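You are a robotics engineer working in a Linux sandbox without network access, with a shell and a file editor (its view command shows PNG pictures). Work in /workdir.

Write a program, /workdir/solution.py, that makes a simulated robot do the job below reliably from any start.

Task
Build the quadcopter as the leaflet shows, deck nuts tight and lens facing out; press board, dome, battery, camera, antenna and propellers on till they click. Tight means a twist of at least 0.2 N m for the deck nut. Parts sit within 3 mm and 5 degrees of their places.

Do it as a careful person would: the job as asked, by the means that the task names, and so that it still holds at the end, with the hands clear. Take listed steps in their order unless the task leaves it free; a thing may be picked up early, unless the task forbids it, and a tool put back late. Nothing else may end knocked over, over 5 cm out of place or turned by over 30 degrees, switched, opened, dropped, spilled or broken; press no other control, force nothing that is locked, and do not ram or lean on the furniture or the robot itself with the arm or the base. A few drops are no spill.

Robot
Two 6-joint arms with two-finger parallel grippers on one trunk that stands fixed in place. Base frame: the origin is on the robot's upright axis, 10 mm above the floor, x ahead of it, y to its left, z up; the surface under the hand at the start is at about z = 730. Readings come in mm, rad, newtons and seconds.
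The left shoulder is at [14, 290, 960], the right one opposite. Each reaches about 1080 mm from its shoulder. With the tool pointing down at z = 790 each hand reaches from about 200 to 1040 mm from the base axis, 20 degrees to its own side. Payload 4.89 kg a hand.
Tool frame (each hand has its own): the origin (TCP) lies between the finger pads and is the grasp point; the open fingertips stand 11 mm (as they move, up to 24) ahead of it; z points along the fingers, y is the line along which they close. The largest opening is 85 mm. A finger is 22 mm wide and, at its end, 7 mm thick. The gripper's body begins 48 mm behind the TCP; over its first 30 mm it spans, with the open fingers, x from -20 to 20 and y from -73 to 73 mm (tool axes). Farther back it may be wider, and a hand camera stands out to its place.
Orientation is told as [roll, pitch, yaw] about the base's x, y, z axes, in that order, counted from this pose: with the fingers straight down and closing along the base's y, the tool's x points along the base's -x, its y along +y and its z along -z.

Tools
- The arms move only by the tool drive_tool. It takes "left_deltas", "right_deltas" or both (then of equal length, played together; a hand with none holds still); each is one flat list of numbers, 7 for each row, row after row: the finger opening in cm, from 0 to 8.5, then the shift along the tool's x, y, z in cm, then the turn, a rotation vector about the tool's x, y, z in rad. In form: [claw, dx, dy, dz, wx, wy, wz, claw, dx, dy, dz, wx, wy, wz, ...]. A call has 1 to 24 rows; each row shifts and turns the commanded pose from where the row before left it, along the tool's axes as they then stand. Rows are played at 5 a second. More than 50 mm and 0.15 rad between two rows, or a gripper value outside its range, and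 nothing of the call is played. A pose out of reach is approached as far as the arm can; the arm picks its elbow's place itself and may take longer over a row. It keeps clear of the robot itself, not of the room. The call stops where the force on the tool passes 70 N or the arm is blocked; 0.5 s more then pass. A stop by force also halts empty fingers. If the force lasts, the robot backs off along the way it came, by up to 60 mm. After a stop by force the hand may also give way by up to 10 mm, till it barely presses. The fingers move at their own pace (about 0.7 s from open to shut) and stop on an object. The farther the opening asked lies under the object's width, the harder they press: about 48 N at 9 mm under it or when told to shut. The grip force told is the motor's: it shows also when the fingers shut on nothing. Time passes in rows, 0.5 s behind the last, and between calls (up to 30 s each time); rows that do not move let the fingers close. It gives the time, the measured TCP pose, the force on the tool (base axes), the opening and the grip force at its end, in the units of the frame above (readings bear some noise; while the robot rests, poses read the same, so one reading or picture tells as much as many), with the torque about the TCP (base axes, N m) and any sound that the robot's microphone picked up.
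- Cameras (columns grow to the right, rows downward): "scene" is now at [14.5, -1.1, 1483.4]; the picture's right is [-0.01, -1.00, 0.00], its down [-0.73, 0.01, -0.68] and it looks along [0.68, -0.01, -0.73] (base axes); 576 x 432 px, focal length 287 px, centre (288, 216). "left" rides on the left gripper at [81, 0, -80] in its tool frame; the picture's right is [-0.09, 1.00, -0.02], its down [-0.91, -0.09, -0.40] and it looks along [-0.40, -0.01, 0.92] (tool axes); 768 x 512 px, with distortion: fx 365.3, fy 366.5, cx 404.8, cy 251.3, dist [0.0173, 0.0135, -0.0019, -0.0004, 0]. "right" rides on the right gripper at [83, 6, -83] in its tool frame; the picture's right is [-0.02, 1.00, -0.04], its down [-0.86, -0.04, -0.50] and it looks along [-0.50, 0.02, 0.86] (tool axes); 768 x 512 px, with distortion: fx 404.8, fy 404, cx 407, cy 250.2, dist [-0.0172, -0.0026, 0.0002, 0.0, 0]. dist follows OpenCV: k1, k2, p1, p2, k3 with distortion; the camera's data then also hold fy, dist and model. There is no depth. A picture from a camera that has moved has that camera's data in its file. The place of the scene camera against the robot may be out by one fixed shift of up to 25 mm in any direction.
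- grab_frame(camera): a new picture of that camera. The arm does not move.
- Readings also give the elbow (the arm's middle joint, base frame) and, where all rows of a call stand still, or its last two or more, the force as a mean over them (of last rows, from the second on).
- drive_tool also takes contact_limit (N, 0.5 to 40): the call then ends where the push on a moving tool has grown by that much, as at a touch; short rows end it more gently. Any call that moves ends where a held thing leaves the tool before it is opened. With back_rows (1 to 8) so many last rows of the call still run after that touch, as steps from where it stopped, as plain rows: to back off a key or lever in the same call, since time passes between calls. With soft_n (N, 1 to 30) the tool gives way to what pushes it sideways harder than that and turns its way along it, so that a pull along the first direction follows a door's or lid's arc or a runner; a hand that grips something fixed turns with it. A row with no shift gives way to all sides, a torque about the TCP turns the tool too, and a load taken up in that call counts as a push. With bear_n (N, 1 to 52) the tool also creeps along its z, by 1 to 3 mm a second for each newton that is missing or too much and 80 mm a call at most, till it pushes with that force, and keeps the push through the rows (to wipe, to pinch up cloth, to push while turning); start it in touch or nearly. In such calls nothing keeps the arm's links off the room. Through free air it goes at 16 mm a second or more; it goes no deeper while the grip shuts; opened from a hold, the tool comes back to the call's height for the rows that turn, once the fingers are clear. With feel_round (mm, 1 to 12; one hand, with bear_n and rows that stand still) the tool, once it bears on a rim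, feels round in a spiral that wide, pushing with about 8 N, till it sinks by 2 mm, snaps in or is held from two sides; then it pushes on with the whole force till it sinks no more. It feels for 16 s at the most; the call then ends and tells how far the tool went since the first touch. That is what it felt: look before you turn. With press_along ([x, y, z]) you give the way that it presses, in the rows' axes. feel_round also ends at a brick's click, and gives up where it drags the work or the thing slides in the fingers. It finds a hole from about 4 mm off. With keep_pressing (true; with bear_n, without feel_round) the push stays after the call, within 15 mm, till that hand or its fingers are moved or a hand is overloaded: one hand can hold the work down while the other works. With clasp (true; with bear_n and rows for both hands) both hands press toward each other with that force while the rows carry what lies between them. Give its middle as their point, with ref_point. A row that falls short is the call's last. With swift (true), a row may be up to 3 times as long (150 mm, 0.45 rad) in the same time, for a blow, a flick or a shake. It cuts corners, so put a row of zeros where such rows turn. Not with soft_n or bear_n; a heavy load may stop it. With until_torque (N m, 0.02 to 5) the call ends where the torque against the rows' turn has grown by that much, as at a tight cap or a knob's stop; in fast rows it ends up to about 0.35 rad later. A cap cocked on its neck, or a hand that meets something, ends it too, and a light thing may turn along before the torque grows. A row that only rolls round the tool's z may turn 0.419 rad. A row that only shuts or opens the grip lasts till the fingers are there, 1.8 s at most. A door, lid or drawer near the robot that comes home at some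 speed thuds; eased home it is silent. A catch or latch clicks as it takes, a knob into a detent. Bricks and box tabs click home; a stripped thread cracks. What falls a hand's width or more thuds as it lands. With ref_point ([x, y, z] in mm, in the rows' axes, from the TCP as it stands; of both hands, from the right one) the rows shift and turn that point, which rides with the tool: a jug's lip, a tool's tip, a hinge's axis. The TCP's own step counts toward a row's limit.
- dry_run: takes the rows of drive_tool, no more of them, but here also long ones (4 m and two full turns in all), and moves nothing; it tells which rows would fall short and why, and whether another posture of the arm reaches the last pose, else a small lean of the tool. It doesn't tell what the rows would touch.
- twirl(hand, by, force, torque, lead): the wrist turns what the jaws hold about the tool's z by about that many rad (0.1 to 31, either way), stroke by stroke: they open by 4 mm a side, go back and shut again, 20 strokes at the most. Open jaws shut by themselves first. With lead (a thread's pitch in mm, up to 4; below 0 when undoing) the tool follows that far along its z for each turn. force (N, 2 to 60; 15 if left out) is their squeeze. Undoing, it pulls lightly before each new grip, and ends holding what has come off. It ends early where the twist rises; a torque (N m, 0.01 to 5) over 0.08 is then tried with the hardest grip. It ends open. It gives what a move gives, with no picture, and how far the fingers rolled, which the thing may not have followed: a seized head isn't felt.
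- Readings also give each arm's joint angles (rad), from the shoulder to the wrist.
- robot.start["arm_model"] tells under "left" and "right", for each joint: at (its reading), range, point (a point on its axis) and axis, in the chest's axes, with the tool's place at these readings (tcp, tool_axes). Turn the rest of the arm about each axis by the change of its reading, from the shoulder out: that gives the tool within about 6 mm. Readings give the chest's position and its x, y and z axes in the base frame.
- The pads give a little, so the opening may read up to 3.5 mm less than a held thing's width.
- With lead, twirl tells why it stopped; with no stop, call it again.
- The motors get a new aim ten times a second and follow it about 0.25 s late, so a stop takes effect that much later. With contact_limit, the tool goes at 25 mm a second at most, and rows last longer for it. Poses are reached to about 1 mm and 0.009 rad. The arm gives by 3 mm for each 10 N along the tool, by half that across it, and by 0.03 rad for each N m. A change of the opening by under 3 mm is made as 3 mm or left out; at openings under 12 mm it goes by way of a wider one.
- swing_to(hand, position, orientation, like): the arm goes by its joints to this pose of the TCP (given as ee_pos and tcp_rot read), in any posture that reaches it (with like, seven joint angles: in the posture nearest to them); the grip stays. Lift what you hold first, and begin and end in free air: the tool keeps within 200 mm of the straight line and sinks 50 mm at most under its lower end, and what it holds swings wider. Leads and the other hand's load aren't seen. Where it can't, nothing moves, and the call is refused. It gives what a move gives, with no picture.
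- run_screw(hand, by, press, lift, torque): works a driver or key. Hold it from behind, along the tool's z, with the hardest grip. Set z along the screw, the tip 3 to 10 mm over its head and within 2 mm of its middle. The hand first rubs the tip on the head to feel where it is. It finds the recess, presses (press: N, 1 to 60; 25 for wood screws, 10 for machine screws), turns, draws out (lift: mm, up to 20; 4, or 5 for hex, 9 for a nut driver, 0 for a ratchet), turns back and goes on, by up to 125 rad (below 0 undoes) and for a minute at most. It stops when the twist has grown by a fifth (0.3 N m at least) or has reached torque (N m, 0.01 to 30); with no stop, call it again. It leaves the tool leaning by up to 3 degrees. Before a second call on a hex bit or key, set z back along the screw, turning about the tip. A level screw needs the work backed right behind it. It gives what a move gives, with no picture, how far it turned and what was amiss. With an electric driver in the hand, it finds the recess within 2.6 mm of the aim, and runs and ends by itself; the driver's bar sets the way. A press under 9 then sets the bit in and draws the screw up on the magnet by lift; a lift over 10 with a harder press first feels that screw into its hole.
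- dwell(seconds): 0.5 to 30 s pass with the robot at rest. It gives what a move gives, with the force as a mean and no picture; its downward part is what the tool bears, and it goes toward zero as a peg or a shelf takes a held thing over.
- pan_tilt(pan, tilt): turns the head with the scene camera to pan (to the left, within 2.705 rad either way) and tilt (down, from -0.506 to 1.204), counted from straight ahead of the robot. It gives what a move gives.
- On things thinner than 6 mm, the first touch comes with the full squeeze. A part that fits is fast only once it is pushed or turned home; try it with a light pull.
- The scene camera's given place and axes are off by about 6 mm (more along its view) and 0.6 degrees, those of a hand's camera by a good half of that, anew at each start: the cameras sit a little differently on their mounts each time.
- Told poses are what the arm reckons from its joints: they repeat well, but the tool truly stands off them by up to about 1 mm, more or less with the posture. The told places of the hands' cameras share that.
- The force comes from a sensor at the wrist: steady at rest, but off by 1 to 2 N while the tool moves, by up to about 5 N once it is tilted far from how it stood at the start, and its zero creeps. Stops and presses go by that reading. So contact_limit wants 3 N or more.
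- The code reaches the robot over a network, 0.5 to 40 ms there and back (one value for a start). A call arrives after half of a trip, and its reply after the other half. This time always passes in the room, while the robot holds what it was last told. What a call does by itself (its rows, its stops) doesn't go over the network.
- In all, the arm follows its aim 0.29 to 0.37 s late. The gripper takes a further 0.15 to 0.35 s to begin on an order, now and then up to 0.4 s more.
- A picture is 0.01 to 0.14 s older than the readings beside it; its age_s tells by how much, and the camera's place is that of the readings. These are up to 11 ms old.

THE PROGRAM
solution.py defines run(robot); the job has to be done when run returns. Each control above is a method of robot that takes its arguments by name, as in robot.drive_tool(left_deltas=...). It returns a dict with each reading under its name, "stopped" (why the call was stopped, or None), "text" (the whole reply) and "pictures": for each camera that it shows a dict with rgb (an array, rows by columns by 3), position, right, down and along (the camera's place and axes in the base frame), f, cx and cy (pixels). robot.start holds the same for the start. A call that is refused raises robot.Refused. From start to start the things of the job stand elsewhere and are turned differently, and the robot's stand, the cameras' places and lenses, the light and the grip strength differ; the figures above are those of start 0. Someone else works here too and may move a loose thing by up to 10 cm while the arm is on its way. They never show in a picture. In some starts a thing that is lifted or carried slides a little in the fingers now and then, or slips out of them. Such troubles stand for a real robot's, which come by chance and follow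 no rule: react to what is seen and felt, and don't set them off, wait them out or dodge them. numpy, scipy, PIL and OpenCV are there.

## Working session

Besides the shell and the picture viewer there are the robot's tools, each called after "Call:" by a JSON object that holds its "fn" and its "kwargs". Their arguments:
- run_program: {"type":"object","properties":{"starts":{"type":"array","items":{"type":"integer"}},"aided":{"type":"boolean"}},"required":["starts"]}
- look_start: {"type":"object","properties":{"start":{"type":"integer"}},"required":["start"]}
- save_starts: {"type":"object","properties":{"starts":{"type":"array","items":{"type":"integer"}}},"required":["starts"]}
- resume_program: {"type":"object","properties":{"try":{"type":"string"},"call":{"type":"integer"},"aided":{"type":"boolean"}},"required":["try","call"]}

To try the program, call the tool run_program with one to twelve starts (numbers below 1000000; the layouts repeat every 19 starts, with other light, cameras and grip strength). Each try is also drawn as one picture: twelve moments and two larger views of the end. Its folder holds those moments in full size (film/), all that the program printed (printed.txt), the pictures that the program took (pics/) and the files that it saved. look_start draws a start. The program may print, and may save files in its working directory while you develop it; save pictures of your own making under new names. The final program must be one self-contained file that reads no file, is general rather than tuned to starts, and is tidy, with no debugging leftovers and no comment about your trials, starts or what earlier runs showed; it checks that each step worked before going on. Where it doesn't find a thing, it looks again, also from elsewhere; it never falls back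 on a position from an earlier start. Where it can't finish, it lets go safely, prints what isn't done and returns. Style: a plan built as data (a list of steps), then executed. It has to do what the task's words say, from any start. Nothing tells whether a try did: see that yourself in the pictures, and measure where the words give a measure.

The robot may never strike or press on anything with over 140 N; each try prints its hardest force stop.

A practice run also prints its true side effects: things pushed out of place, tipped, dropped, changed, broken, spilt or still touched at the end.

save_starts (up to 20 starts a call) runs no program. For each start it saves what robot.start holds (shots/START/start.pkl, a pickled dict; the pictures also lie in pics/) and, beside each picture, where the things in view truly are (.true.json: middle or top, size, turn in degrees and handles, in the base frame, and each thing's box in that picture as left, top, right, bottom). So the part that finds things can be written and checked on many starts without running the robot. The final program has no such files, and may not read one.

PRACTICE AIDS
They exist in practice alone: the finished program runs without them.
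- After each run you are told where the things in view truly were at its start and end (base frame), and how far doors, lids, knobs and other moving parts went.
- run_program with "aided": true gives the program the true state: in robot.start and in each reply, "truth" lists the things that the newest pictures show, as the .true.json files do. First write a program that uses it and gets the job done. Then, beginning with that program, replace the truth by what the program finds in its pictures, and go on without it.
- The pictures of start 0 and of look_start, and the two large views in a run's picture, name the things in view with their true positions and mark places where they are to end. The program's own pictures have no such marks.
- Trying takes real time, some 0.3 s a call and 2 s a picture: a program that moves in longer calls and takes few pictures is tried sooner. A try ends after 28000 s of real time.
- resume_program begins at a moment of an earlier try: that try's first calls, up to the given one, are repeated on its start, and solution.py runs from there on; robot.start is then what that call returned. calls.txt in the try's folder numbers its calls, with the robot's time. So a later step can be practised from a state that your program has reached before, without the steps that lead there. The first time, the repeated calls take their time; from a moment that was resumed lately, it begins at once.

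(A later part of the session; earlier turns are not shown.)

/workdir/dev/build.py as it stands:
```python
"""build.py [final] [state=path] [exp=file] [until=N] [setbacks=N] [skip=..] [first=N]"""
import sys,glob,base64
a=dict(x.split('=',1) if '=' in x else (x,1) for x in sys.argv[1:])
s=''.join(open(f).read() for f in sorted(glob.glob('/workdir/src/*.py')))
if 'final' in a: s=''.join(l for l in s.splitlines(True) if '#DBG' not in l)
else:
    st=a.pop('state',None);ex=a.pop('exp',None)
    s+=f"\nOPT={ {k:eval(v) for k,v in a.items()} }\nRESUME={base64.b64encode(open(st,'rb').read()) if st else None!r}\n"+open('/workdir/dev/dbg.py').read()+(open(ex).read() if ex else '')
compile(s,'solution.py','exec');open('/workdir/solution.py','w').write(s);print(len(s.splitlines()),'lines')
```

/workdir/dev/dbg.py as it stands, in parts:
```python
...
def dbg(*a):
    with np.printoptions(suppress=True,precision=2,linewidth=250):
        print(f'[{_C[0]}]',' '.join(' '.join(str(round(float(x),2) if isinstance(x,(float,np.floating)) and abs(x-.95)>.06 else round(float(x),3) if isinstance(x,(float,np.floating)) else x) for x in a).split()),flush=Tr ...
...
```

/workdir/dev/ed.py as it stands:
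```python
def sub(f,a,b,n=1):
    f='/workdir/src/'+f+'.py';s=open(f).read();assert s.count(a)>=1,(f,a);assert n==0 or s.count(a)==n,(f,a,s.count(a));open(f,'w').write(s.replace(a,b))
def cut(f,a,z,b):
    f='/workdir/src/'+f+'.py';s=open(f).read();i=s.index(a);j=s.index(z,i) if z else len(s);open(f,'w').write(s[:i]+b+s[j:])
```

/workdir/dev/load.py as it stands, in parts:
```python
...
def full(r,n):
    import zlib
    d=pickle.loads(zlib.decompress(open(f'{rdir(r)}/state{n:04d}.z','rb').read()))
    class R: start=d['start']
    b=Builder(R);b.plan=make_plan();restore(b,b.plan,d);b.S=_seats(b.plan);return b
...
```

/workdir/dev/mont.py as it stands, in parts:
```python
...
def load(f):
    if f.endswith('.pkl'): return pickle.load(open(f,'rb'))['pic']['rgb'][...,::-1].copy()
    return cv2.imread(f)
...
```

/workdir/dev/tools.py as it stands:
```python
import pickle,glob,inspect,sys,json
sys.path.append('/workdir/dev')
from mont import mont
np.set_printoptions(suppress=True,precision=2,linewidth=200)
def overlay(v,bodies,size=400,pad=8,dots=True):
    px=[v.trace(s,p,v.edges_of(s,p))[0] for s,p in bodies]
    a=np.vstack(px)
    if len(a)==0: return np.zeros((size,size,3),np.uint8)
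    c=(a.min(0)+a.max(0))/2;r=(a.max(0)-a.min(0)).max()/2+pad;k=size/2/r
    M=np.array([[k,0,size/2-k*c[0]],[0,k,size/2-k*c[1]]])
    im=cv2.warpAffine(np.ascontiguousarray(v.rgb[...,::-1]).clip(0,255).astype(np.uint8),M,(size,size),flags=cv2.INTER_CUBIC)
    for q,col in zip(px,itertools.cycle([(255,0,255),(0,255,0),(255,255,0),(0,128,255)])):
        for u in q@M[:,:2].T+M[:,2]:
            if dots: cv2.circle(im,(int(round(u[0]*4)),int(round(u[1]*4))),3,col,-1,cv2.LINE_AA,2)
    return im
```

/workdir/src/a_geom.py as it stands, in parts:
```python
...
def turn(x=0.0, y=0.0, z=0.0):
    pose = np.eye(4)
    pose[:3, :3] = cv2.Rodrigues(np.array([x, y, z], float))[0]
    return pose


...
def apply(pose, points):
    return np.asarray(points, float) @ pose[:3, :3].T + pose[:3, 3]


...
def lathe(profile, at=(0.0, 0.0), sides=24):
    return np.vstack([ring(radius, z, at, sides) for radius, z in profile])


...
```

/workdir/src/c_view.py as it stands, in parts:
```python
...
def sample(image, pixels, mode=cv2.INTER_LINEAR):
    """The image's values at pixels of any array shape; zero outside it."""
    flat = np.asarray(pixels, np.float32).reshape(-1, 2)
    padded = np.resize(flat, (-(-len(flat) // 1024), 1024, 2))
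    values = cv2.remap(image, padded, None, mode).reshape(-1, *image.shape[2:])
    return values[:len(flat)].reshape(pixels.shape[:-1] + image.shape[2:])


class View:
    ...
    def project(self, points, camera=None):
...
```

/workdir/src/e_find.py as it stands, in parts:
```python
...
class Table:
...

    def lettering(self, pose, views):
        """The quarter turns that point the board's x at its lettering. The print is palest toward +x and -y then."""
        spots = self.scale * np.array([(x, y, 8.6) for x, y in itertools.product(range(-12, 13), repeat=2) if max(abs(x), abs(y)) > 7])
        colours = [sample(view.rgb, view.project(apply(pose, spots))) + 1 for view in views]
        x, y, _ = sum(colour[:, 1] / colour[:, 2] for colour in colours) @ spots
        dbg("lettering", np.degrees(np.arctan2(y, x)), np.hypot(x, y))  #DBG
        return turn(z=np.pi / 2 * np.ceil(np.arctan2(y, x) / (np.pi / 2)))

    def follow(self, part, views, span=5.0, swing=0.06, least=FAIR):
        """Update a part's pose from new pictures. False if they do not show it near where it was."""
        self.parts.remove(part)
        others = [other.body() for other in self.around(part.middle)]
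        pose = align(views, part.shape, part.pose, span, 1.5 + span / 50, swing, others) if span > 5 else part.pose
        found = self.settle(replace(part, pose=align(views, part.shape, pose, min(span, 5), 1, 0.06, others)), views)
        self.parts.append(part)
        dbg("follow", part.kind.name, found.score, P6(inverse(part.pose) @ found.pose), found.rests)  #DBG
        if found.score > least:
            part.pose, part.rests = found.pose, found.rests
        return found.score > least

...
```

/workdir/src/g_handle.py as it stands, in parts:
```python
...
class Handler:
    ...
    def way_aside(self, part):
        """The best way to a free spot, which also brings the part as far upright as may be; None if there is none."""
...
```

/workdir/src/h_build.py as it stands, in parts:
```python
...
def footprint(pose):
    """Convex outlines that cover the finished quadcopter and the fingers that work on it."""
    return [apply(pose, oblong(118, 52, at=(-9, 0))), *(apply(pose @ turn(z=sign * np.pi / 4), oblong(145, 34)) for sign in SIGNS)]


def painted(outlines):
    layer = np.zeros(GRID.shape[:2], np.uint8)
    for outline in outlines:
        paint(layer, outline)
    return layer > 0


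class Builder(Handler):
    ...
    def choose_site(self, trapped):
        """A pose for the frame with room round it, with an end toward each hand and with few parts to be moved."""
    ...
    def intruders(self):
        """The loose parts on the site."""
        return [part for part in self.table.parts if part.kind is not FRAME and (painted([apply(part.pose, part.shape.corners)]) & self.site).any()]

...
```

View /workdir/v/m1.png

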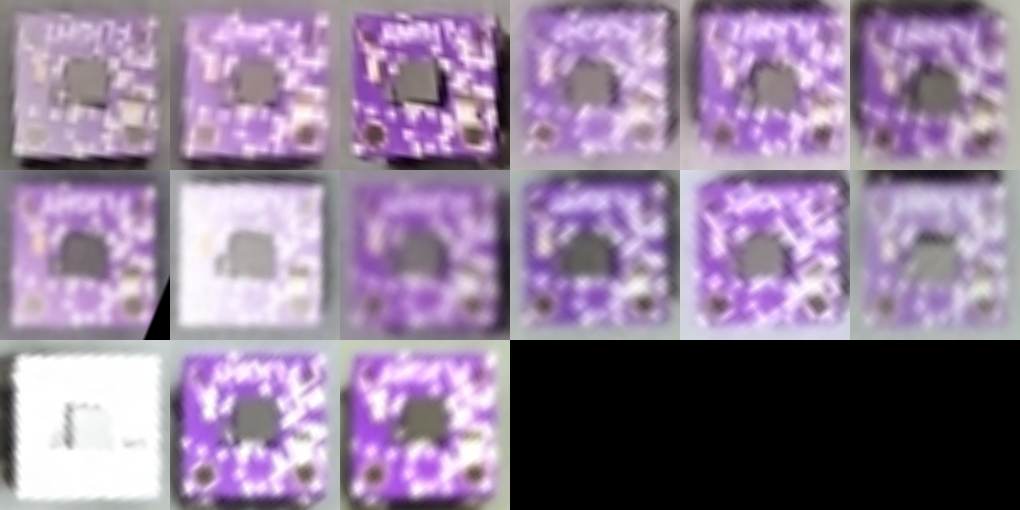

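```bash
cd /workdir && python - <<'E'
import pickle,numpy as np
D=pickle.load(open('/tmp/boards.pkl','rb'));g=np.arange(-17,17,.2);X,Y=np.meshgrid(g,-g);R=np.maximum(abs(X),abs(Y));r=np.hypot(X,Y)
for name,m in (('7-12',(R>7)&(R<12)),('6-11',(R>6)&(R<11)),('r7-12',(r>7)&(r<12)),('r8-11',(r>8)&(r<11))):
  for fn,f in (('ratio',lambda i:i[...,1]/(i[...,2]+1)),('green',lambda i:i[...,1])):
    print(name,fn,[int(np.degrees(np.arctan2(((f(i)-f(i)[m].mean())*Y)[m].sum(),((f(i)-f(i)[m].mean())*X)[m].sum()))) for d,i in D])
E
```

```text
7-12 ratio [-108, -50, -2, -8, 17, -7, -76, -144, -16, -11, -11, 16, -6, 3, 5]
7-12 green [-172, 62, 41, 13, 46, 29, -115, -176, 13, 21, 16, 51, 158, 25, 29]
6-11 ratio [-104, -45, -6, -6, 22, -7, -72, -134, -16, -10, -10, 13, -2, 3, 6]
6-11 green [-161, 16, 25, 11, 42, 26, -97, -175, 7, 15, 12, 46, 142, 22, 26]
r7-12 ratio [-107, -1, 12, 1, 31, 9, -64, -149, -1, 1, 4, 28, -13, 16, 15]
r7-12 green [-157, 18, 20, 6, 43, 31, -77, -174, 5, 9, 11, 46, 150, 18, 18]
r8-11 ratio [-104, 0, 8, 0, 40, 18, -64, -140, 0, 0, 6, 32, -42, 13, 12]
r8-11 green [-146, 12, 8, 0, 50, 43, -82, -169, 3, 1, 10, 49, 158, 14, 14]
```

```bash
cd /workdir && cat > /tmp/e.py <<'E'
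exec(open('/workdir/dev/ed.py').read())
cut('e_find','    def lettering(','    def follow(','''    def lettering(self, pose, views):
        """The quarter turns that point the board's x at its lettering; its print is then palest toward -y."""
        spots = self.scale * lathe([(radius, 8.6) for radius in range(7, 13)], sides=60)
        colours = [sample(view.rgb, view.project(apply(pose, spots))) + 1 for view in views]
        x, y, _ = min((colour[:, 1] / colour[:, 2] for colour in colours), key=np.mean) @ spots
        dbg("lettering", np.degrees(np.arctan2(x, -y)), np.hypot(x, y))  #DBG
        return turn(z=np.pi / 2 * round(np.arctan2(x, -y) / (np.pi / 2)))

''')
E
python /tmp/e.py; python dev/build.py setbacks=8 calls=1800; cat dev/tab.txt | cut -c1-200 | head -22
```

```text
2182 lines
start 0 16
   clear dome         [572, -195, 747] [49, 49, 33] -22 0 [730, 763] 
   deck nut           [650, 262, 737] [20, 20, 14] 72 0 [730, 744] 
   deck nut           [885, 273, 737] [20, 20, 14] -125 0 [730, 744] 
   deck plate         [676, -112, 738] [55, 100, 15] -135 0 [730, 745] 
   flight battery     [741, -334, 741] [55, 23, 20] 108 0 [730, 751] 
   flight board       [847, 103, 736] [27, 27, 11] -124 0 [730, 741] 
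   flight camera      [778, -211, 741] [20, 28, 21] -100 0 [730, 752] 
   quadcopter frame   [844, -77, 746] [68, 182, 32] 83 0 [730, 762] 
   red motor arm      [692, 376, 747] [105, 27, 45] 64 9 [717, 777] 
   red motor arm      [770, 58, 747] [105, 27, 45] -91 9 [717, 777] 
   red propeller      [513, -283, 738] [88, 16, 16] -89 0 [730, 746] 
   red propeller      [837, -304, 738] [88, 16, 16] -93 0 [730, 746] 
   stub antenna       [632, -422, 737] [15, 15, 33] 111 94 [729, 745] 
   yellow motor arm   [547, 11, 747] [105, 27, 45] 92 9 [717, 777] 
   yellow motor arm   [676, 31, 747] [105, 27, 45] -19 9 [717, 777] 
   yellow propeller   [680, -250, 738] [88, 16, 16] -25 0 [730, 746] 
start 1 16
   clear dome         [500, -472, 758] [50, 50, 34] -176 0 [741, 775] 
   deck nut           [505, -626, 748] [20, 20, 14] -174 0 [741, 755] 
   deck nut           [656, -18, 748] [20, 20, 14] -118 0 [741, 755] 
   deck plate         [539, -61, 749] [55, 101, 15] -160 0 [741, 756] 
```

Call:
{"fn": "run_program", "kwargs": {"starts": [40,41,43,46]}}

```text
start 40: the program did not end by itself; ended at 77 s after 47 calls; force stops 0; side effects: none; picture: runs/026_start40/film.png
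truly, at the start (base frame, mm): quadcopter frame middle [619.0, -103.0, 746.0], turned -76.0 degrees; red motor arm middle [554.0, 371.0, 747.0], turned 15.0 degrees; yellow motor arm middle [752.0, 264.0, 747.0], turned 10.0 degrees; red motor arm middle [503.0, 43.0, 747.0], turned -92.0 degrees; yellow motor arm middle [632.0, 98.0, 747.0], turned -80.0 degrees; deck plate middle [733.0, 39.0, 745.0], turned -118.0 degrees; deck nut middle [802.0, 151.0, 737.0], turned -155.0 degrees; deck nut middle [502.0, -260.0, 737.0], turned 35.0 degrees; flight board middle [734.0, 19.0, 736.0], turned 162.0 degrees; clear dome middle [804.0, -70.0, 747.0], turned 168.0 degrees; flight battery middle [491.0, -190.0, 740.0], turned 63.0 degrees; flight camera middle [485.0, -101.0, 741.0], turned -102.0 degrees; stub antenna middle [658.0, 286.0, 737.0], turned 54.0 degrees; red propeller middle [607.0, -437.0, 738.0], turned -9.0 degrees; yellow propeller middle [609.0, -341.0, 738.0], turned 40.0 degrees; red propeller middle [735.0, -298.0, 738.0], turned -163.0 degrees
truly, at the end (base frame, mm): quadcopter frame middle [619.0, -103.0, 746.0], turned -76.0 degrees; red motor arm middle [554.0, 371.0, 747.0], turned 15.0 degrees; yellow motor arm middle [752.0, 264.0, 747.0], turned 10.0 degrees; red motor arm middle [503.0, 43.0, 747.0], turned -92.0 degrees; yellow motor arm middle [632.0, 98.0, 747.0], turned -80.0 degrees; deck plate middle [733.0, 39.0, 745.0], turned -118.0 degrees; deck nut middle [802.0, 151.0, 737.0], turned -155.0 degrees; flight board middle [734.0, 19.0, 736.0], turned 162.0 degrees; clear dome middle [804.0, -70.0, 747.0], turned 168.0 degrees; flight battery middle [491.0, -190.0, 740.0], turned 63.0 degrees; flight camera middle [485.0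, -101.0, 741.0], turned -102.0 degrees; stub antenna middle [658.0, 286.0, 737.0], turned 54.0 degrees; red propeller middle [607.0, -437.0, 738.0], turned -9.0 degrees; yellow propeller middle [609.0, -341.0, 738.0], turned 40.0 degrees; red propeller middle [735.0, -298.0, 738.0], turned -163.0 degrees; yellow propeller middle [527.0, -358.0, 738.0], turned 58.0 degrees

start 41: the program ran to its end; ended at 1599 s after 951 calls; force stops 0; side effects: none; picture: runs/026_start41/film.png
truly, at the start (base frame, mm): quadcopter frame middle [578.0, 87.0, 749.0], turned 84.0 degrees; red motor arm middle [665.0, 511.0, 750.0], turned 145.0 degrees; yellow motor arm middle [668.0, 206.0, 750.0], turned -105.0 degrees; red motor arm middle [759.0, 404.0, 750.0], turned 14.0 degrees; yellow motor arm middle [459.0, 289.0, 750.0], turned -2.0 degrees; deck plate middle [457.0, 159.0, 740.0], turned -179.0 degrees; deck nut middle [621.0, -41.0, 740.0], turned 60.0 degrees; deck nut middle [640.0, -234.0, 740.0], turned -94.0 degrees; flight board middle [821.0, 143.0, 739.0], turned 128.0 degrees; clear dome middle [521.0, -338.0, 749.0], turned 81.0 degrees; flight battery middle [721.0, -291.0, 743.0], turned -18.0 degrees; flight camera middle [526.0, -75.0, 744.0], turned 30.0 degrees; stub antenna middle [472.0, 66.0, 740.0], turned 121.0 degrees; red propeller middle [608.0, -112.0, 741.0], turned 90.0 degrees; yellow propeller middle [808.0, -219.0, 741.0], turned 53.0 degrees; red propeller middle [547.0, -251.0, 741.0], turned -35.0 degrees
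truly, at the end (base frame, mm): quadcopter frame middle [701.0, -15.0, 749.0], turned 41.0 degrees; red motor arm middle [704.0, -88.0, 755.0], turned -92.0 degrees; yellow motor arm middle [642.0, -16.0, 755.0], turned 173.0 degrees; red motor arm middle [712.0, 43.0, 755.0], turned 87.0 degrees; yellow motor arm middle [772.0, -28.0, 755.0], turned -4.0 degrees; deck plate middle [708.0, -23.0, 761.0], turned -139.0 degrees; deck nut middle [684.0, 5.0, 765.0], turned 168.0 degrees; deck nut middle [731.0, -50.0, 765.0], turned -100.0 degrees; clear dome middle [708.0, -23.0, 774.0], turned 127.0 degrees; flight battery middle [665.0, 26.0, 756.0], turned 41.0 degrees; flight camera middle [752.0, -74.0, 757.0], turned 41.0 degrees; stub antenna middle [650.0, 45.0, 762.0], turned 39.0 degrees; red propeller middle [703.0, -125.0, 777.0], turned -92.0 degrees; yellow propeller middle [605.0, -11.0, 777.0], turned 173.0 degrees; red propeller middle [714.0, 80.0, 777.0], turned 87.0 degrees; yellow propeller middle [810.0, -30.0, 777.0], turned -4.0 degrees
Setback: the deck nut does not seem to sit on its seat
Setback: the quadcopter is not where it was

start 43: the program ran to its end; ended at 1095 s after 658 calls; force stops 0; side effects: none; picture: runs/026_start43/film.png
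truly, at the start (base frame, mm): quadcopter frame middle [556.0, 79.0, 749.0], turned -101.0 degrees; red motor arm middle [594.0, 429.0, 750.0], turned 114.0 degrees; yellow motor arm middle [413.0, 181.0, 750.0], turned -88.0 degrees; red motor arm middle [568.0, 179.0, 750.0], turned -141.0 degrees; yellow motor arm middle [452.0, 293.0, 750.0], turned -23.0 degrees; deck plate middle [729.0, 247.0, 741.0], turned 159.0 degrees; deck nut middle [580.0, 509.0, 741.0], turned 94.0 degrees; deck nut middle [573.0, -223.0, 741.0], turned 19.0 degrees; flight board middle [733.0, -134.0, 739.0], turned 50.0 degrees; clear dome middle [476.0, -306.0, 750.0], turned 12.0 degrees; flight battery middle [744.0, 120.0, 744.0], turned 152.0 degrees; flight camera middle [575.0, 241.0, 744.0], turned -11.0 degrees; stub antenna middle [420.0, -72.0, 741.0], turned 96.0 degrees; red propeller middle [556.0, 10.0, 742.0], turned 163.0 degrees; yellow propeller middle [431.0, 13.0, 742.0], turned 117.0 degrees; red propeller middle [503.0, -73.0, 742.0], turned -158.0 degrees
truly, at the end (base frame, mm): quadcopter frame middle [634.0, -40.0, 749.0], turned 145.0 degrees; red motor arm middle [704.0, -21.0, 756.0], turned 9.0 degrees; yellow motor arm middle [652.0, -95.0, 756.0], turned -78.0 degrees; red motor arm middle [576.0, -43.0, 756.0], turned -169.0 degrees; yellow motor arm middle [628.0, 32.0, 756.0], turned 100.0 degrees; deck plate middle [640.0, -31.0, 762.0], turned -35.0 degrees; deck nut middle [480.0, 64.0, 741.0], turned 49.0 degrees; deck nut middle [661.0, -1.0, 766.0], turned -178.0 degrees; flight board middle [733.0, -134.0, 739.0], turned 50.0 degrees; clear dome middle [476.0, -306.0, 750.0], turned 12.0 degrees; flight battery middle [744.0, 120.0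, 744.0], turned 152.0 degrees; flight camera middle [575.0, 241.0, 744.0], turned -11.0 degrees; stub antenna middle [420.0, -72.0, 741.0], turned 96.0 degrees; red propeller middle [537.0, 95.0, 742.0], turned 124.0 degrees; yellow propeller middle [431.0, 13.0, 742.0], turned 117.0 degrees; red propeller middle [505.0, -135.0, 742.0], turned 180.0 degrees
Setback: the quadcopter is not where it was
Setback: the frame has shifted in the fingers
Setback: something is in the way of the deck nut
Setback: the deck nut has slipped out of the fingers
Setback: something is in the way of the deck nut
Setback: something is in the way of the deck nut
Setback: something is in the way of the deck nut
Setback: the deck nut is not well between the fingers

start 46: the program ran to its end; ended at 1189 s after 788 calls; force stops 0; side effects: none; picture: runs/026_start46/film.png
truly, at the start (base frame, mm): quadcopter frame middle [577.0, 31.0, 758.0], turned -91.0 degrees; red motor arm middle [665.0, 242.0, 759.0], turned -79.0 degrees; yellow motor arm middle [619.0, 457.0, 759.0], turned 20.0 degrees; red motor arm middle [502.0, 161.0, 759.0], turned -168.0 degrees; yellow motor arm middle [521.0, -54.0, 759.0], turned 4.0 degrees; deck plate middle [549.0, 321.0, 750.0], turned -43.0 degrees; deck nut middle [687.0, -62.0, 749.0], turned 31.0 degrees; deck nut middle [424.0, 283.0, 749.0], turned -72.0 degrees; flight board middle [583.0, 164.0, 748.0], turned 34.0 degrees; clear dome middle [762.0, -245.0, 759.0], turned -4.0 degrees; flight battery middle [522.0, -330.0, 752.0], turned -61.0 degrees; flight camera middle [545.0, -105.0, 753.0], turned 153.0 degrees; stub antenna middle [461.0, -249.0, 749.0], turned 176.0 degrees; red propeller middle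 [544.0, -173.0, 750.0], turned 26.0 degrees; yellow propeller middle [764.0, -58.0, 750.0], turned 103.0 degrees; red propeller middle [664.0, -296.0, 750.0], turned -158.0 degrees
truly, at the end (base frame, mm): quadcopter frame middle [635.0, 4.0, 758.0], turned -49.0 degrees; red motor arm middle [694.0, -8.0, 764.0], turned -4.0 degrees; yellow motor arm middle [622.0, -70.0, 764.0], turned -95.0 degrees; red motor arm middle [561.0, 0.0, 764.0], turned 178.0 degrees; yellow motor arm middle [632.0, 63.0, 765.0], turned 87.0 degrees; deck plate middle [628.0, -4.0, 770.0], turned 131.0 degrees; deck nut middle [599.0, -28.0, 775.0], turned -58.0 degrees; deck nut middle [656.0, 21.0, 775.0], turned 46.0 degrees; flight board middle [628.0, -4.0, 777.0], turned -49.0 degrees; clear dome middle [628.0, -4.0, 784.0], turned 14.0 degrees; flight battery middle [522.0, -330.0, 752.0], turned -61.0 degrees; flight camera middle [545.0, -105.0, 753.0], turned 153.0 degrees; stub antenna middle [461.0, -249.0, 749.0], turned 176.0 degrees; red propeller middle [544.0, -173.0, 750.0], turned 26.0 degrees; yellow propeller middle [626.0, -223.0, 750.0], turned 90.0 degrees; red propeller middle [664.0, -296.0, 750.0], turned -158.0 degrees
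Setback: the fingers met something on their way to the deck plate
Setback: the fingers met something on their way to the deck plate
Setback: the fingers met something on their way to the deck plate
Setback: the fingers met something on their way to the deck plate
Setback: the fingers met something on their way to the deck plate
Setback: the deck nut does not seem to sit on its seat
Setback: the deck nut is not well between the fingers
Setback: a pose is out of reach
```

```bash
cd /workdir; tail -30 runs/026_start40/log.txt | cut -c1-900 | tail -8; for s in 41 43 46; do echo == $s; grep -E "=====|SETBACK|STOCK|INSPECT|GAP|measured" runs/026_start$s/log.txt | cut -c1-130; done | head -150
```

```text
[44] . r 74.2 [ 598.2 -125.4 874.9] F [-0.5 0.2 -0.3] Tz -0.02 w 85.1 0.1
[46] . r 76.5 [620.8 -83.7 876.3] F [0. 0.3 0.1] Tz 0.02 w 85.1 0.0
[47] calibrated right [ 2.84 1.68 0.66 0.34 0.04 -0.22] [ 609.49 -104.94 730.47 -0. 0. -165.76] 0.937 0.43
[47] lettering -89.26 154.17
[47] lettering 0.74 154.17
[47] lettering -179.26 154.17
[47] STOCK 15 of 16 [('deck plate', 1.01, False)]
[47] ===== 1 set out the frame cpu 37.2
== 41
[0] ===== 0 find the parts cpu 0.68
[47] STOCK 15 of 16 [('red arm', 0.99, False), ('board', 0.69, True)]
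[47] ===== 1 set out the frame cpu 43.69
[99] STOCK 16 of 16 [('red arm', 0.99, False), ('board', 0.69, True)]
[99] ===== 2 lay a yellow arm on the frame cpu 69.73
[115] GAP yellow arm [0 0] [-0.2 0.51 6.66 -0.19 0.12 -0.07] 6.66
[121] GAP yellow arm [0 0] [-0.49 -1.32 0.21 0.04 -0.11 0.34] 0.21
[125] INSPECT yellow arm 1.19 [-0.01 0.1 -0.76 -0.05 -0.03 0.14]
[125] ===== 3 lay a red arm on the frame cpu 71.71
[140] GAP red arm [0 0] [ 0.44 -0.35 1.48 0.06 0.02 -0.08] 1.48
[144] INSPECT red arm 1.18 [-0. 0.05 0.93 0.03 -0.09 0.05]
[144] ===== 4 lay a yellow arm on the frame cpu 73.7
[159] GAP yellow arm [0 0] [ 0.4 -0.83 0.85 -0.12 0.18 -0.19] 0.85
[163] INSPECT yellow arm 1.31 [-0.01 -0.03 0.95 -0.05 0.14 0.05]
[163] ===== 5 lay a red arm on the frame cpu 75.44
[199] GAP red arm [0 0] [-0.55 -0.22 0.96 -0.04 -0.16 0.22] 0.959
[203] INSPECT red arm 1.04 [-0. 0.13 0.61 0.03 -0.12 0.2 ]
[203] ===== 6 lay a deck plate on the frame cpu 78.41
[221] GAP deck plate [0 0] [-0.69 -0.33 4.6 0.16 0.49 0.21] 4.6
[226] GAP deck plate [0 0] [ 0.34 0.12 4.69 -0.19 -0.14 0.17] 4.69
[230] GAP deck plate [0.8 0. ] [-0.33 -0.44 -0.11 -0.07 0.09 0.17] -0.11
[234] INSPECT deck plate 1.11 [ -0.03 0.11 0.82 0.33 0.12 -179.8 ]
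[234] ===== 7 screw a deck nut on cpu 81.34
[248] GAP deck nut [0 0] [-0.4 0.73 3.21 -0.01 -0.07 0.23] 3.21
[252] INSPECT deck nut 0.0 [-0. 0.01 3.71 -0. -0. 30.42]
[252] SETBACK the deck nut does not seem to sit on its seat
[252] ===== 7 recover cpu 84.28
[266] INSPECT yellow arm 1.06 [-0.1 0.53 0.85 -0.04 0.04 -0.62]
[266] INSPECT red arm 1.06 [ 0.03 0.16 0.53 0.05 -0. 0.1 ]
[266] INSPECT yellow arm 1.15 [-0.08 -0.31 0.77 -0.12 0.06 0.39]
[266] INSPECT red arm 1.12 [-0.12 -0.13 0.4 0.01 0.07 0.59]
[266] INSPECT deck plate 0.984 [ -0.32 0.21 1.41 -0.35 0.23 -179.38]
[266] INSPECT deck nut -0.0 [-0. 0. 5.63 -0.01 -0. 30.38]
[292] STOCK 11 of 11 [('board', 0.69, True), ('deck nut', 0.77, False)]
[292] ===== 7 screw a deck nut on cpu 100.6
[319] INSPECT yellow arm 1.09 [ 0.07 0.77 -0.29 0.07 -0.08 -0.92]
[319] INSPECT yellow arm 1.04 [ 0.01 -0.58 0.26 -0.13 -0.31 1.08]
[319] INSPECT red arm 1.12 [-0.04 0.07 0.27 0.13 -0.06 0.23]
[319] INSPECT deck plate 1.02 [ -0.15 0.06 0.75 0.02 0.59 -179.48]
[333] GAP deck nut [0 0] [ 0.64 0.17 4.44 0.11 -0.16 -0.1 ] 4.44
[337] INSPECT deck nut 1.03 [ 0. 0.03 4.56 -0.04 0.01 30.32]
[365] SETBACK the quadcopter is not where it was
[365] ===== 7 recover cpu 123.02
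[380] INSPECT yellow arm 1.1 [-0.02 -0.86 1.16 -0.07 0.15 1.44]
[380] INSPECT red arm 1.02 [-0.04 -0.87 1. 0.08 0.08 1.32]
[380] INSPECT yellow arm 0.19 [ 0.01 -0.53 -0.51 -0.02 -0.03 0.78]
[380] INSPECT red arm 1.08 [ 0.05 -0.72 0.69 0.01 0.01 1.47]
[380] INSPECT deck plate 1.01 [ 0.41 0.22 1.45 -0.23 -0.08 178.39]
[380] INSPECT deck nut 0.87 [ 0.02 -0.11 3.05 0.14 -0.03 29.91]
[416] INSPECT yellow arm 1.06 [ 0.02 -1.33 0.07 -0.01 -0. 2.58]
[416] INSPECT red arm 1.02 [-0.02 -1.58 -0.54 -0.07 -0.01 2.52]
[416] INSPECT red arm 0.98 [ 0.1 -0.7 0.4 0.14 -0.04 1.59]
[416] INSPECT deck plate 1.02 [ 0.23 -0.27 0.45 0.01 -0.51 179.09]
[416] INSPECT deck nut 0.78 [ 0.05 -0.06 1.79 0.09 -0. 30.04]
[416] STOCK 11 of 11 [('board', 0.69, True), ('yellow arm', 1.15, False), ('deck nut', 0.84, False)]
[416] ===== 4 lay a yellow arm on the frame cpu 166.41
[416] ===== 7 screw a deck nut on cpu 166.51
[457] . l 792.7 [697.9 -52.4 788.2] F [-0.4 -0.4 1.5] Tz -0.07 w 17.2 73.5 the torque grew by the amount asked; the commanded pose
[483] INSPECT deck nut 1.21 [-0.01 -0. 0.98 -0.01 -0.02 -0.01]
[483] ===== 8 screw a deck nut on cpu 170.53
[526] GAP deck nut [0 0] [-0. -0.04 4.38 0.15 -0.09 -0.19] 4.38
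[530] INSPECT deck nut 1.12 [ 0. -0.02 4.48 0.03 -0.04 149.55]
[595] . r 1018.6 [677.4 7.1 788.3] F [0.4 0.2 0.1] Tz -0.06 w 17.7 73.7 the torque grew by the amount asked; the commanded pose is
[601] INSPECT deck nut 1.16 [-0.02 -0. -0.36 0.01 -0.03 0.04]
[601] ===== 9 look the clamped arms over cpu 183.37
[611] measured yellow arm [-0.99 0.14 0. -0. -0. 0.02]
[611] measured red arm [-0.46 0.33 0. -0. 0. 0.89]
[611] measured red arm [-0.83 -0.26 0. 0. -0. 2.67]
[611] measured deck plate [ 0.21 0.17 0. -0. -0. 179.7 ]
[611] measured deck nut [-0.43 -0.08 0. 0. -0. -1.12]
[611] measured yellow arm [-0.33 -0.09 0.73 -0.14 0.21 -2.91]
[611] measured deck nut [-0.13 -0.07 0. 0. -0. 1.83]
[611] ===== 10 press the board on cpu 190.16
[627] GAP board [0 0] [ 0.93 -0.36 0.74 -0.05 -0.21 -0.1 ] 0.74
[635] INSPECT board 1.03 [-0.12 0.04 0.81 -0. 0. -0.75]
[635] ===== 11 press the dome on cpu 192.94
[651] GAP dome [0 0] [-0.02 -0.13 2.76 0.22 -0.03 -0.1 ] 2.76
[661] INSPECT dome 1.59 [ 0.28 0.17 1.74 0.02 -0.02 -150.38]
[676] INSPECT dome 1.58 [ 0.47 0.12 1.79 0.02 -0.06 -149.65]
[691] INSPECT dome 1.36 [ 0.39 0.12 1.1 0.03 0. -149.55]
[691] ===== 12 press the antenna on cpu 199.22
[724] GAP antenna [0 0] [ 0.04 -0.15 0.92 0.09 0.2 -0.16] 0.918
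[728] INSPECT antenna 0.81 [ -0.02 0.01 2.58 0.02 0.02 -179.93]
[749] INSPECT antenna 1.12 [ -0.01 0.01 0.05 -0.01 -0.01 179.83]
[749] ===== 13 press the camera on cpu 206.13
[767] GAP camera [0 0] [ 3.24 -2.99 4.35 0.16 -0.1 -0.07] 4.35
[774] GAP camera [0 0] [ 2.81 -2.92 4.65 0.1 -0.1 -0.16] 4.65
[780] GAP camera [0.8 0. ] [ 3.26 -1.93 1.35 0.15 0.18 -0.04] 1.35
[784] INSPECT camera 1.03 [-0. -0.04 1.85 -0.02 -0.02 0.86]
[803] INSPECT camera 0.974 [-0. -0.02 0.87 0. 0.01 0.16]
[803] ===== 14 press the battery on cpu 211.13
[834] GAP battery [0 0] [ 2.67 -2.94 1.23 -0.03 0.05 0.03] 1.23
[838] INSPECT battery 0.975 [ -0.02 0.01 1.47 -0.03 -0.04 179.25]
[857] INSPECT battery 1.05 [ -0.01 0.01 0.15 -0.05 0.09 179.82]
[857] ===== 15 press the yellow propeller on cpu 216.42
[871] GAP yellow propeller [0 0] [ 0.1 -0.18 1.01 -0.07 -0.01 -0.01] 1.007
[879] INSPECT yellow propeller 1.07 [-0.15 0.03 0.58 -0. 0. 0.12]
[879] ===== 16 press the red propeller on cpu 218.81
[893] GAP red propeller [0 0] [-0.51 -0.16 0.83 -0.15 -0.02 0.36] 0.83
[901] INSPECT red propeller 1.07 [ -0.09 -0.01 -0.11 0.01 0.03 -179.75]
[901] ===== 17 press the yellow propeller on cpu 221.53
[917] GAP yellow propeller [0 0] [-0.22 0.32 0.22 0.17 -0.37 -0.05] 0.22
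[925] INSPECT yellow propeller 1.14 [ 0.05 0.03 -0.54 -0.01 -0.01 0.02]
[925] ===== 18 press the red propeller on cpu 224.78
[942] GAP red propeller [0 0] [ 0.6 -0.52 0.64 -0.09 0.14 0.03] 0.64
[949] INSPECT red propeller 1.03 [ 0.06 0.01 -0.7 0. 0.03 0.05]
== 43
[0] ===== 0 find the parts cpu 0.68
[47] STOCK 16 of 16 [('deck plate', 0.94, False), ('board', 0.58, True)]
[47] ===== 1 set out the frame cpu 38.14
[99] STOCK 16 of 16 []
[99] ===== 2 lay a yellow arm on the frame cpu 64.77
[117] GAP yellow arm [0 0] [ 0.08 0.27 -0.01 0.03 0.12 -0.19] -0.01
[121] INSPECT yellow arm 1.16 [-0.01 0.23 0.13 -0.04 -0.04 -0.54]
[121] ===== 3 lay a red arm on the frame cpu 66.62
[135] GAP red arm [0 0] [-0.06 0.39 0.59 0.09 0.16 -0.33] 0.59
[139] INSPECT red arm 1.11 [ 0. 0.07 0.43 0.06 0.05 -0.23]
[139] ===== 4 lay a yellow arm on the frame cpu 68.52
[153] GAP yellow arm [0 0] [-0.35 0.49 0.69 0.02 0.08 0.07] 0.69
[157] INSPECT yellow arm 1.2 [-0. 0.07 -0.26 -0.03 -0.07 0.01]
[157] ===== 5 lay a red arm on the frame cpu 70.61
[175] GAP red arm [0 0] [ 0.42 1.15 1.64 0.03 -0.85 -0.05] 1.64
[179] INSPECT red arm 1.11 [-0. 0.01 0.15 -0. -0.06 0.09]
[179] ===== 6 lay a deck plate on the frame cpu 72.87
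[195] GAP deck plate [0 0] [0.67 0.53 4.38 0.01 0.43 0.02] 4.38
[200] GAP deck plate [0 0] [-0.91 -0.67 0.17 0.01 -0.37 0.15] 0.17
[204] INSPECT deck plate 0.974 [ 0.01 0.09 0.4 -0.38 0.09 -179.56]
[204] ===== 7 screw a deck nut on cpu 75.54
[219] GAP deck nut [0 0] [-0.05 -0.33 3.78 0. 0.01 0.31] 3.78
[223] INSPECT deck nut 1.13 [ 0.01 0.02 3.93 -0.03 -0. 0.79]
[280] . l 493.0 [624.7 81. 790.2] F [0.4 0.3 0.3] Tz -0.07 w 17.6 93.7 the torque grew by the amount asked; the commanded pose is 
[327] SETBACK the quadcopter is not where it was
[327] ===== 7 recover cpu 83.43
[378] STOCK 10 of 10 [('red propeller', 0.81, False)]
[378] ===== 7 screw a deck nut on cpu 126.2
[378] ===== 8 screw a deck nut on cpu 126.2
[405] SETBACK the frame has shifted in the fingers
[405] ===== 8 recover cpu 138.57
[449] STOCK 10 of 10 [('red propeller', 0.81, False)]
[449] ===== 8 screw a deck nut on cpu 147.04
[460] SETBACK something is in the way of the deck nut
[460] ===== 8 recover cpu 148.91
[466] . l 789.7 [528.4 30.3 806.2] F [ 0.8 -0.4 -0.2] Tz 0.01 w 0.0 71.6 the held thing left the tool; the commanded pose is now t
[466] SETBACK the deck nut has slipped out of the fingers
[466] ===== 8 recover cpu 149.02
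[480] ===== 8 screw a deck nut on cpu 157.9
[491] SETBACK something is in the way of the deck nut
[491] ===== 8 recover cpu 159.87
[537] STOCK 10 of 10 [('red propeller', 0.81, False)]
```

View /workdir/runs/026_start41/film.png

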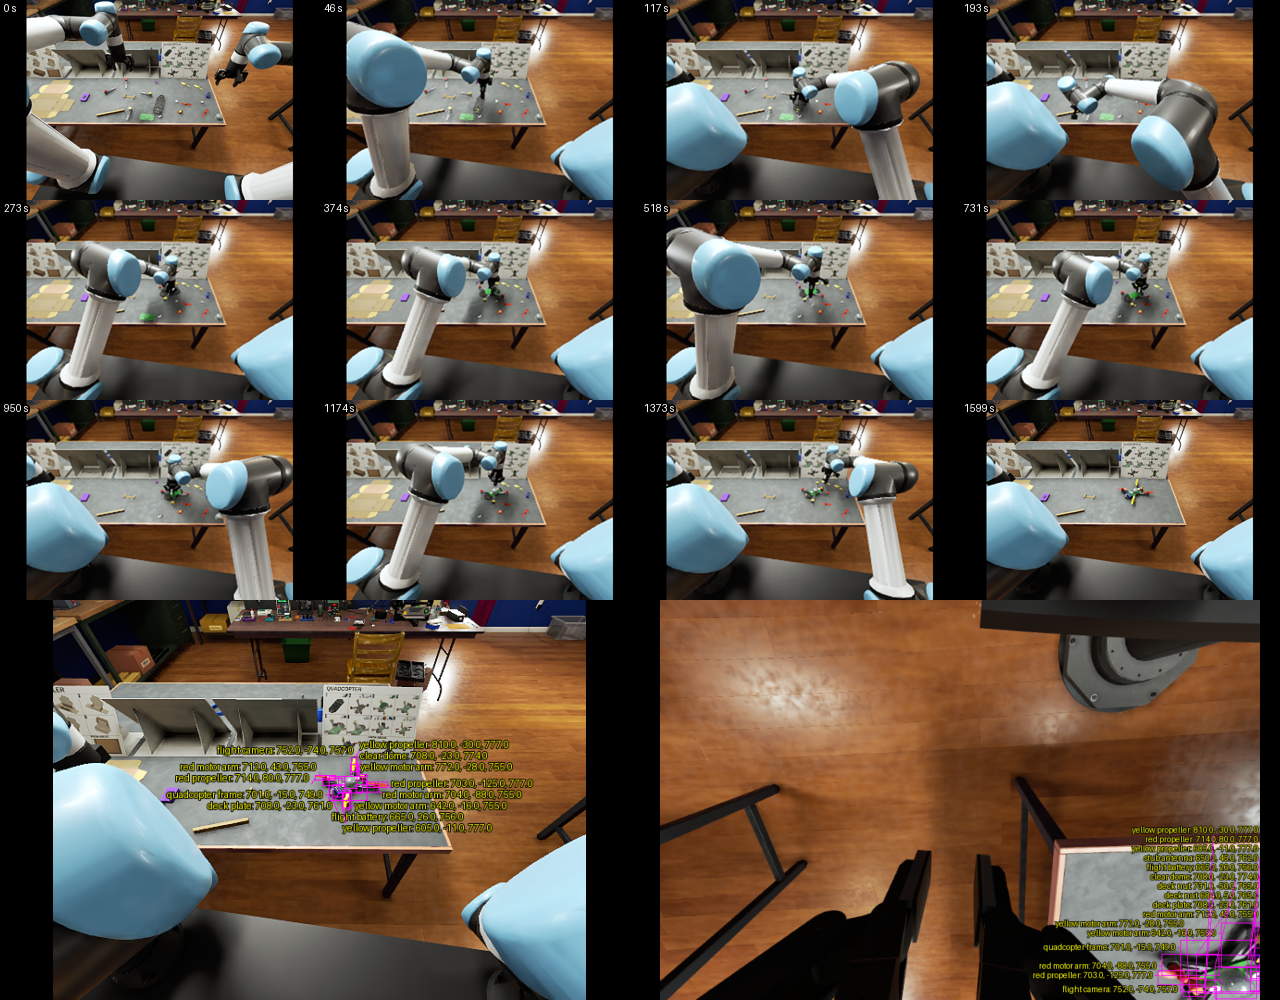

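```bash
cd /workdir && cat runs/026_start40/printed.txt | tail -20; tail -3 runs/026_start40/calls.txt; cat runs/026_start41/printed.txt; cat > dev/s4.py <<'E'
exec(open('/workdir/dev/load.py').read())
import resource
b=full('026_start40',47)
t=time.time();site=b.choose_site(None);print(time.time()-t,resource.getrusage(0).ru_maxrss/1e3)
b.site=painted(footprint(site));print([p.kind.name for p in b.intruders()])
for p in b.intruders()[:1]:
    t=time.time();w=b.way_aside(p);print(time.time()-t,w and (w.cost,[q.kind.name for q in w.blockers]))
E
timeout 500 python dev/s4.py
```

```text
45 74.2 s grab_frame
46 76.5 s drive_tool
47 76.5 s grab_frame
Setback: the deck nut does not seem to sit on its seat
Setback: the quadcopter is not where it was
site 1.698 11.392 [ 630.   -110.    730.49    0.      0.    104.24] frame [ 609.49 -104.94  730.49   -0.     -0.   -165.76]
9.733418703079224 1065.436
[]
```

```bash
cd /workdir && dev/lg 026_start41 234 252 150; echo; dev/lg 026_start41 337 365 150
```

```text
[234] follow frame 1.28 [-0.31 0.04 -0. -0. -0. 0.03] True
[234] host None [-0.21 0.02 0. 0. -0. 0.12] 0.53
[234] INSPECT deck plate 1.11 [ -0.03 0.11 0.82 0.33 0.12 -179.8 ]
[234] ===== 7 screw a deck nut on cpu 81.34
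[234] pick deck nut left 0.2 [620.72 -39.06 732.68 0. 0. 3.9 ] grip [ 0. 0. 27.35 0. 0. -30. ]
[235] . l 389.1 [620.6 -38.9 828.2] F [0.3 0. 0.5] Tz 0.0 w 28.1 0.1
[236] follow deck nut 1.23 [ 0.33 -1.8 -0. -0. -0. 2.18] True
[237] . l 392.3 [621. -40.8 775. ] F [-0.2 0.2 0.7] Tz -0.01 w 28.1 0.0
[238] follow deck nut 1.08 [ 0.16 0.11 0. -0. -0. 4.22] True
[239] . l 394.0 [620.9 -41.1 759.8] F [ 0.1 -0.4 0.6] Tz 0.01 w 28.1 0.1
[240] . l 396.1 [620.9 -41.1 759.8] F [ 0. -0.3 1.3] Tz 0.01 w 18.4 73.6
[241] follow deck nut 1.04 [ 0.18 -0.56 -0. 0. 0. -3.69] True
[241] in hand [ 0.55 -0.32 0.18 -0.22 -0.08 -3.49]
[242] . l 397.2 [621. -41. 780.] F [ 0. -0.2 0. ] Tz 0.0 w 18.4 73.7
[243] . l 399.7 [721.4 -23. 832.2] F [-0.9 -0.2 -0.1] Tz -0.01 w 18.4 73.5
[244] regard 0.85 [ 0.09 -0.02 -0. 0. 0. 0. ]
[244] follow frame 1.01 [ 0.74 -0.49 -0. 0. -0. -0.46] True
[244] host None [-0.2 0.29 0. 0. 0. 0.64] 0.43
[245] . l 402.6 [722.1 -22.8 794.9] F [-0.2 0.1 0.3] Tz 0.0 w 18.4 74.0
[246] regard 1.07 [-0.2 -0.03 -0. -0. -0. -0. ]
[246] follow frame 1.08 [-0.78 0.07 0. -0. 0. 0.29] True
[246] host None [-0.11 0.28 0. -0. -0. 0.26] 0.46
[247] . l 404.0 [722.1 -22.6 792.7] F [-0.3 -0.2 0.7] Tz 0.0 w 18.4 73.6
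[248] . l 405.6 [721.9 -21.8 788.4] F [-0.8 -0.1 1.3] Tz 0.0 w 17.2 73.4 the force on the tool changed by as much as was asked; the commanded pose now
[248] GAP deck nut [0 0] [-0.4 0.73 3.21 -0.01 -0.07 0.23] 3.21
[249] . l 406.6 [722. -21.8 788.4] F [-0.3 -0.2 0.5] Tz 0.0 w 17.2 73.9
[250] . l 408.5 [722. -21.8 788.4] F [-0.3 -0.2 0.8] Tz 0.0 w 26.9 0.1
[251] . l 409.9 [721.6 -22.4 828.7] F [-0.2 0.3 0. ] Tz -0.02 w 26.9 0.1
[252] follow frame 1.04 [-0.93 0.16 -0. 0. -0. 0.14] True
[252] host None [ 0.06 0.4 0. 0. -0. 0.39] 0.46
[252] INSPECT deck nut 0.0 [-0. 0.01 3.71 -0. -0. 30.42]
[252] SETBACK the deck nut does not seem to sit on its seat
[252] ===== 7 recover cpu 84.28

[337] follow frame 1.09 [ 0.1 0.57 -0. 0. -0. 0.06] True
[337] host None [-0.06 0.37 0. -0. -0. 0.44] 0.46
[337] INSPECT deck nut 1.03 [ 0. 0.03 4.56 -0.04 0.01 30.32]
[338] . l 558.0 [722.3 -22.1 831.6] F [-0.4 -0.6 0.3] Tz -0.01 w 26.4 0.0
[339] follow frame 1.07 [-0.18 -0.35 0. -0. 0. 0.07] True
[339] host None [-0.12 0.35 0. 0. -0. 0.35] 0.44
[340] . l 560.9 [722.3 -22.2 832.1] F [-0.1 -0.3 0.2] Tz -0.01 w 26.4 0.1
[341] follow frame 1.11 [-0.85 0.24 0. -0. 0. -0.04] True
[341] host None [ 0.25 0.18 0. -0. 0. 0.3 ] 0.44
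[342] . l 564.0 [722.1 -20.5 788.4] F [-0.3 -0.1 0.7] Tz 0.0 w 26.4 0.1
[343] . l 565.8 [721.9 -20.7 788.5] F [-0.3 -0.3 0.4] Tz 0.0 w 18.9 73.5
[344] . l 567.3 [721.9 -20.8 788.4] F [-1. 1.4 11.9] Tz 0.0 w 18.9 74.0
[345] . l 571.6 [721.6 -21.5 787.6] F [-2.5 -2.1 13.3] Tz 0.01 w 18.9 73.3
[345] STROKE -0.8 2.8 0.0
[346] . l 572.7 [721.6 -21.5 787.6] F [-0.5 -2.1 4.7] Tz -0.01 w 18.9 73.4
[347] . l 574.7 [721.6 -21.5 787.6] F [-0.3 -0.1 0.4] Tz -0.01 w 28.1 0.1
[348] . l 578.2 [720.5 -20.3 786.2] F [ 0.2 -0.1 0.4] Tz 0.0 w 28.1 0.1
[349] follow frame 0.85 [ 0.03 -0.06 -0. -0. 0. -0.05] True
[349] host None [-0. 0.3 0. -0. -0. 0.38] 0.43
[350] . l 579.6 [723. -21.3 788.3] F [-0.3 -0.1 0.1] Tz -0.02 w 28.1 0.0
[351] . l 581.7 [722.8 -21.4 788.4] F [-1. -0.9 0.3] Tz 0.0 w 18.4 73.5
[352] . l 583.1 [722.8 -21.4 788.3] F [-0.1 -1.5 12.9] Tz 0.0 w 18.4 73.6
[353] . l 587.1 [722.7 -21.3 787.1] F [ 0. -1.8 11.3] Tz 0.03 w 17.7 73.4
[353] STROKE -1.2 2.8 0.0
[354] . l 588.1 [722.6 -21.2 787.1] F [ 2. -0.3 4.7] Tz 0.02 w 17.7 74.0
[355] . l 590.4 [722.6 -21.2 787.1] F [-0.2 0. 0.5] Tz 0.01 w 28.1 0.1
[356] . l 593.8 [721.5 -21.3 784.7] F [-0.1 -0.3 0.3] Tz -0.01 w 28.1 0.1
[357] follow frame 0.75 [-2.15 -4.69 -0. 0. 0. -0.62] True
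[357] host None [-0.31 -0.32 0. -0. -0. 0.44] 0.34
[358] . l 595.4 [716.2 -20.9 788.6] F [ 0.2 -0.1 0.3] Tz 0.0 w 28.1 0.1
[359] . l 597.4 [716.2 -20.9 788.9] F [0. 0.2 0.1] Tz 0.0 w 17.7 73.8
[360] . l 598.9 [716.3 -21. 788.2] F [-0.5 -0.3 12.6] Tz 0.01 w 17.7 74.2
[361] . l 602.8 [716.2 -21.2 787.4] F [-0.1 -0.6 10.3] Tz 0.01 w 17.2 74.1
[361] STROKE -1.2 2.8 0.0
[362] . l 603.9 [716.2 -21.1 787.5] F [ 1.9 -1.8 2.8] Tz 0.0 w 17.2 73.5
[363] . l 605.7 [715.5 -20.8 786.5] F [-0.5 -0.8 4. ] Tz 0.03 w 28.1 0.0
[364] . l 609.3 [714.7 -19.5 786.6] F [-1.2 4.9 4.7] Tz -0.1 w 28.1 0.1
[365] follow frame 0.04 [ 1.97 3.93 0. -0. -0. 3.22] True
[365] follow frame 0.3 [ -3.85 -19.71 0. 0. -0. 0.38] True
[365] follow frame 0.02 [-1.24 3. 0. -0. -0. 1.27] True
[365] SETBACK the quadcopter is not where it was
[365] ===== 7 recover cpu 123.02
```

```bash
cd /workdir && cat dev/see.py; python dev/see.py 026_start41 246 252 raw
```

```text
"""see.py run n [n...] [z=zoom] [raw] [c=x,y]"""
exec(open('/workdir/dev/load.py').read())
A=sys.argv[2:];k=float(([a[2:] for a in A if a.startswith('z=')]+[1])[0]);c=eval(([a[2:] for a in A if a.startswith('c=')]+['407,290'])[0]);ims=[]
for n in [int(a) for a in A if a.isdigit()]:
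    v,b=at(sys.argv[1],n);im=cv2.resize(bgr(v),None,fx=k,fy=k,interpolation=cv2.INTER_CUBIC) if 'raw' in A else shown(v,b,k)
    if k>1: x,y=int(c[0]*k),int(c[1]*k);im=im[max(0,y-256):y+256,max(0,x-256):x+256]
    ims.append(im)
save('m1',mont(ims,min(len(ims),3 if k>1 else 2)))
```

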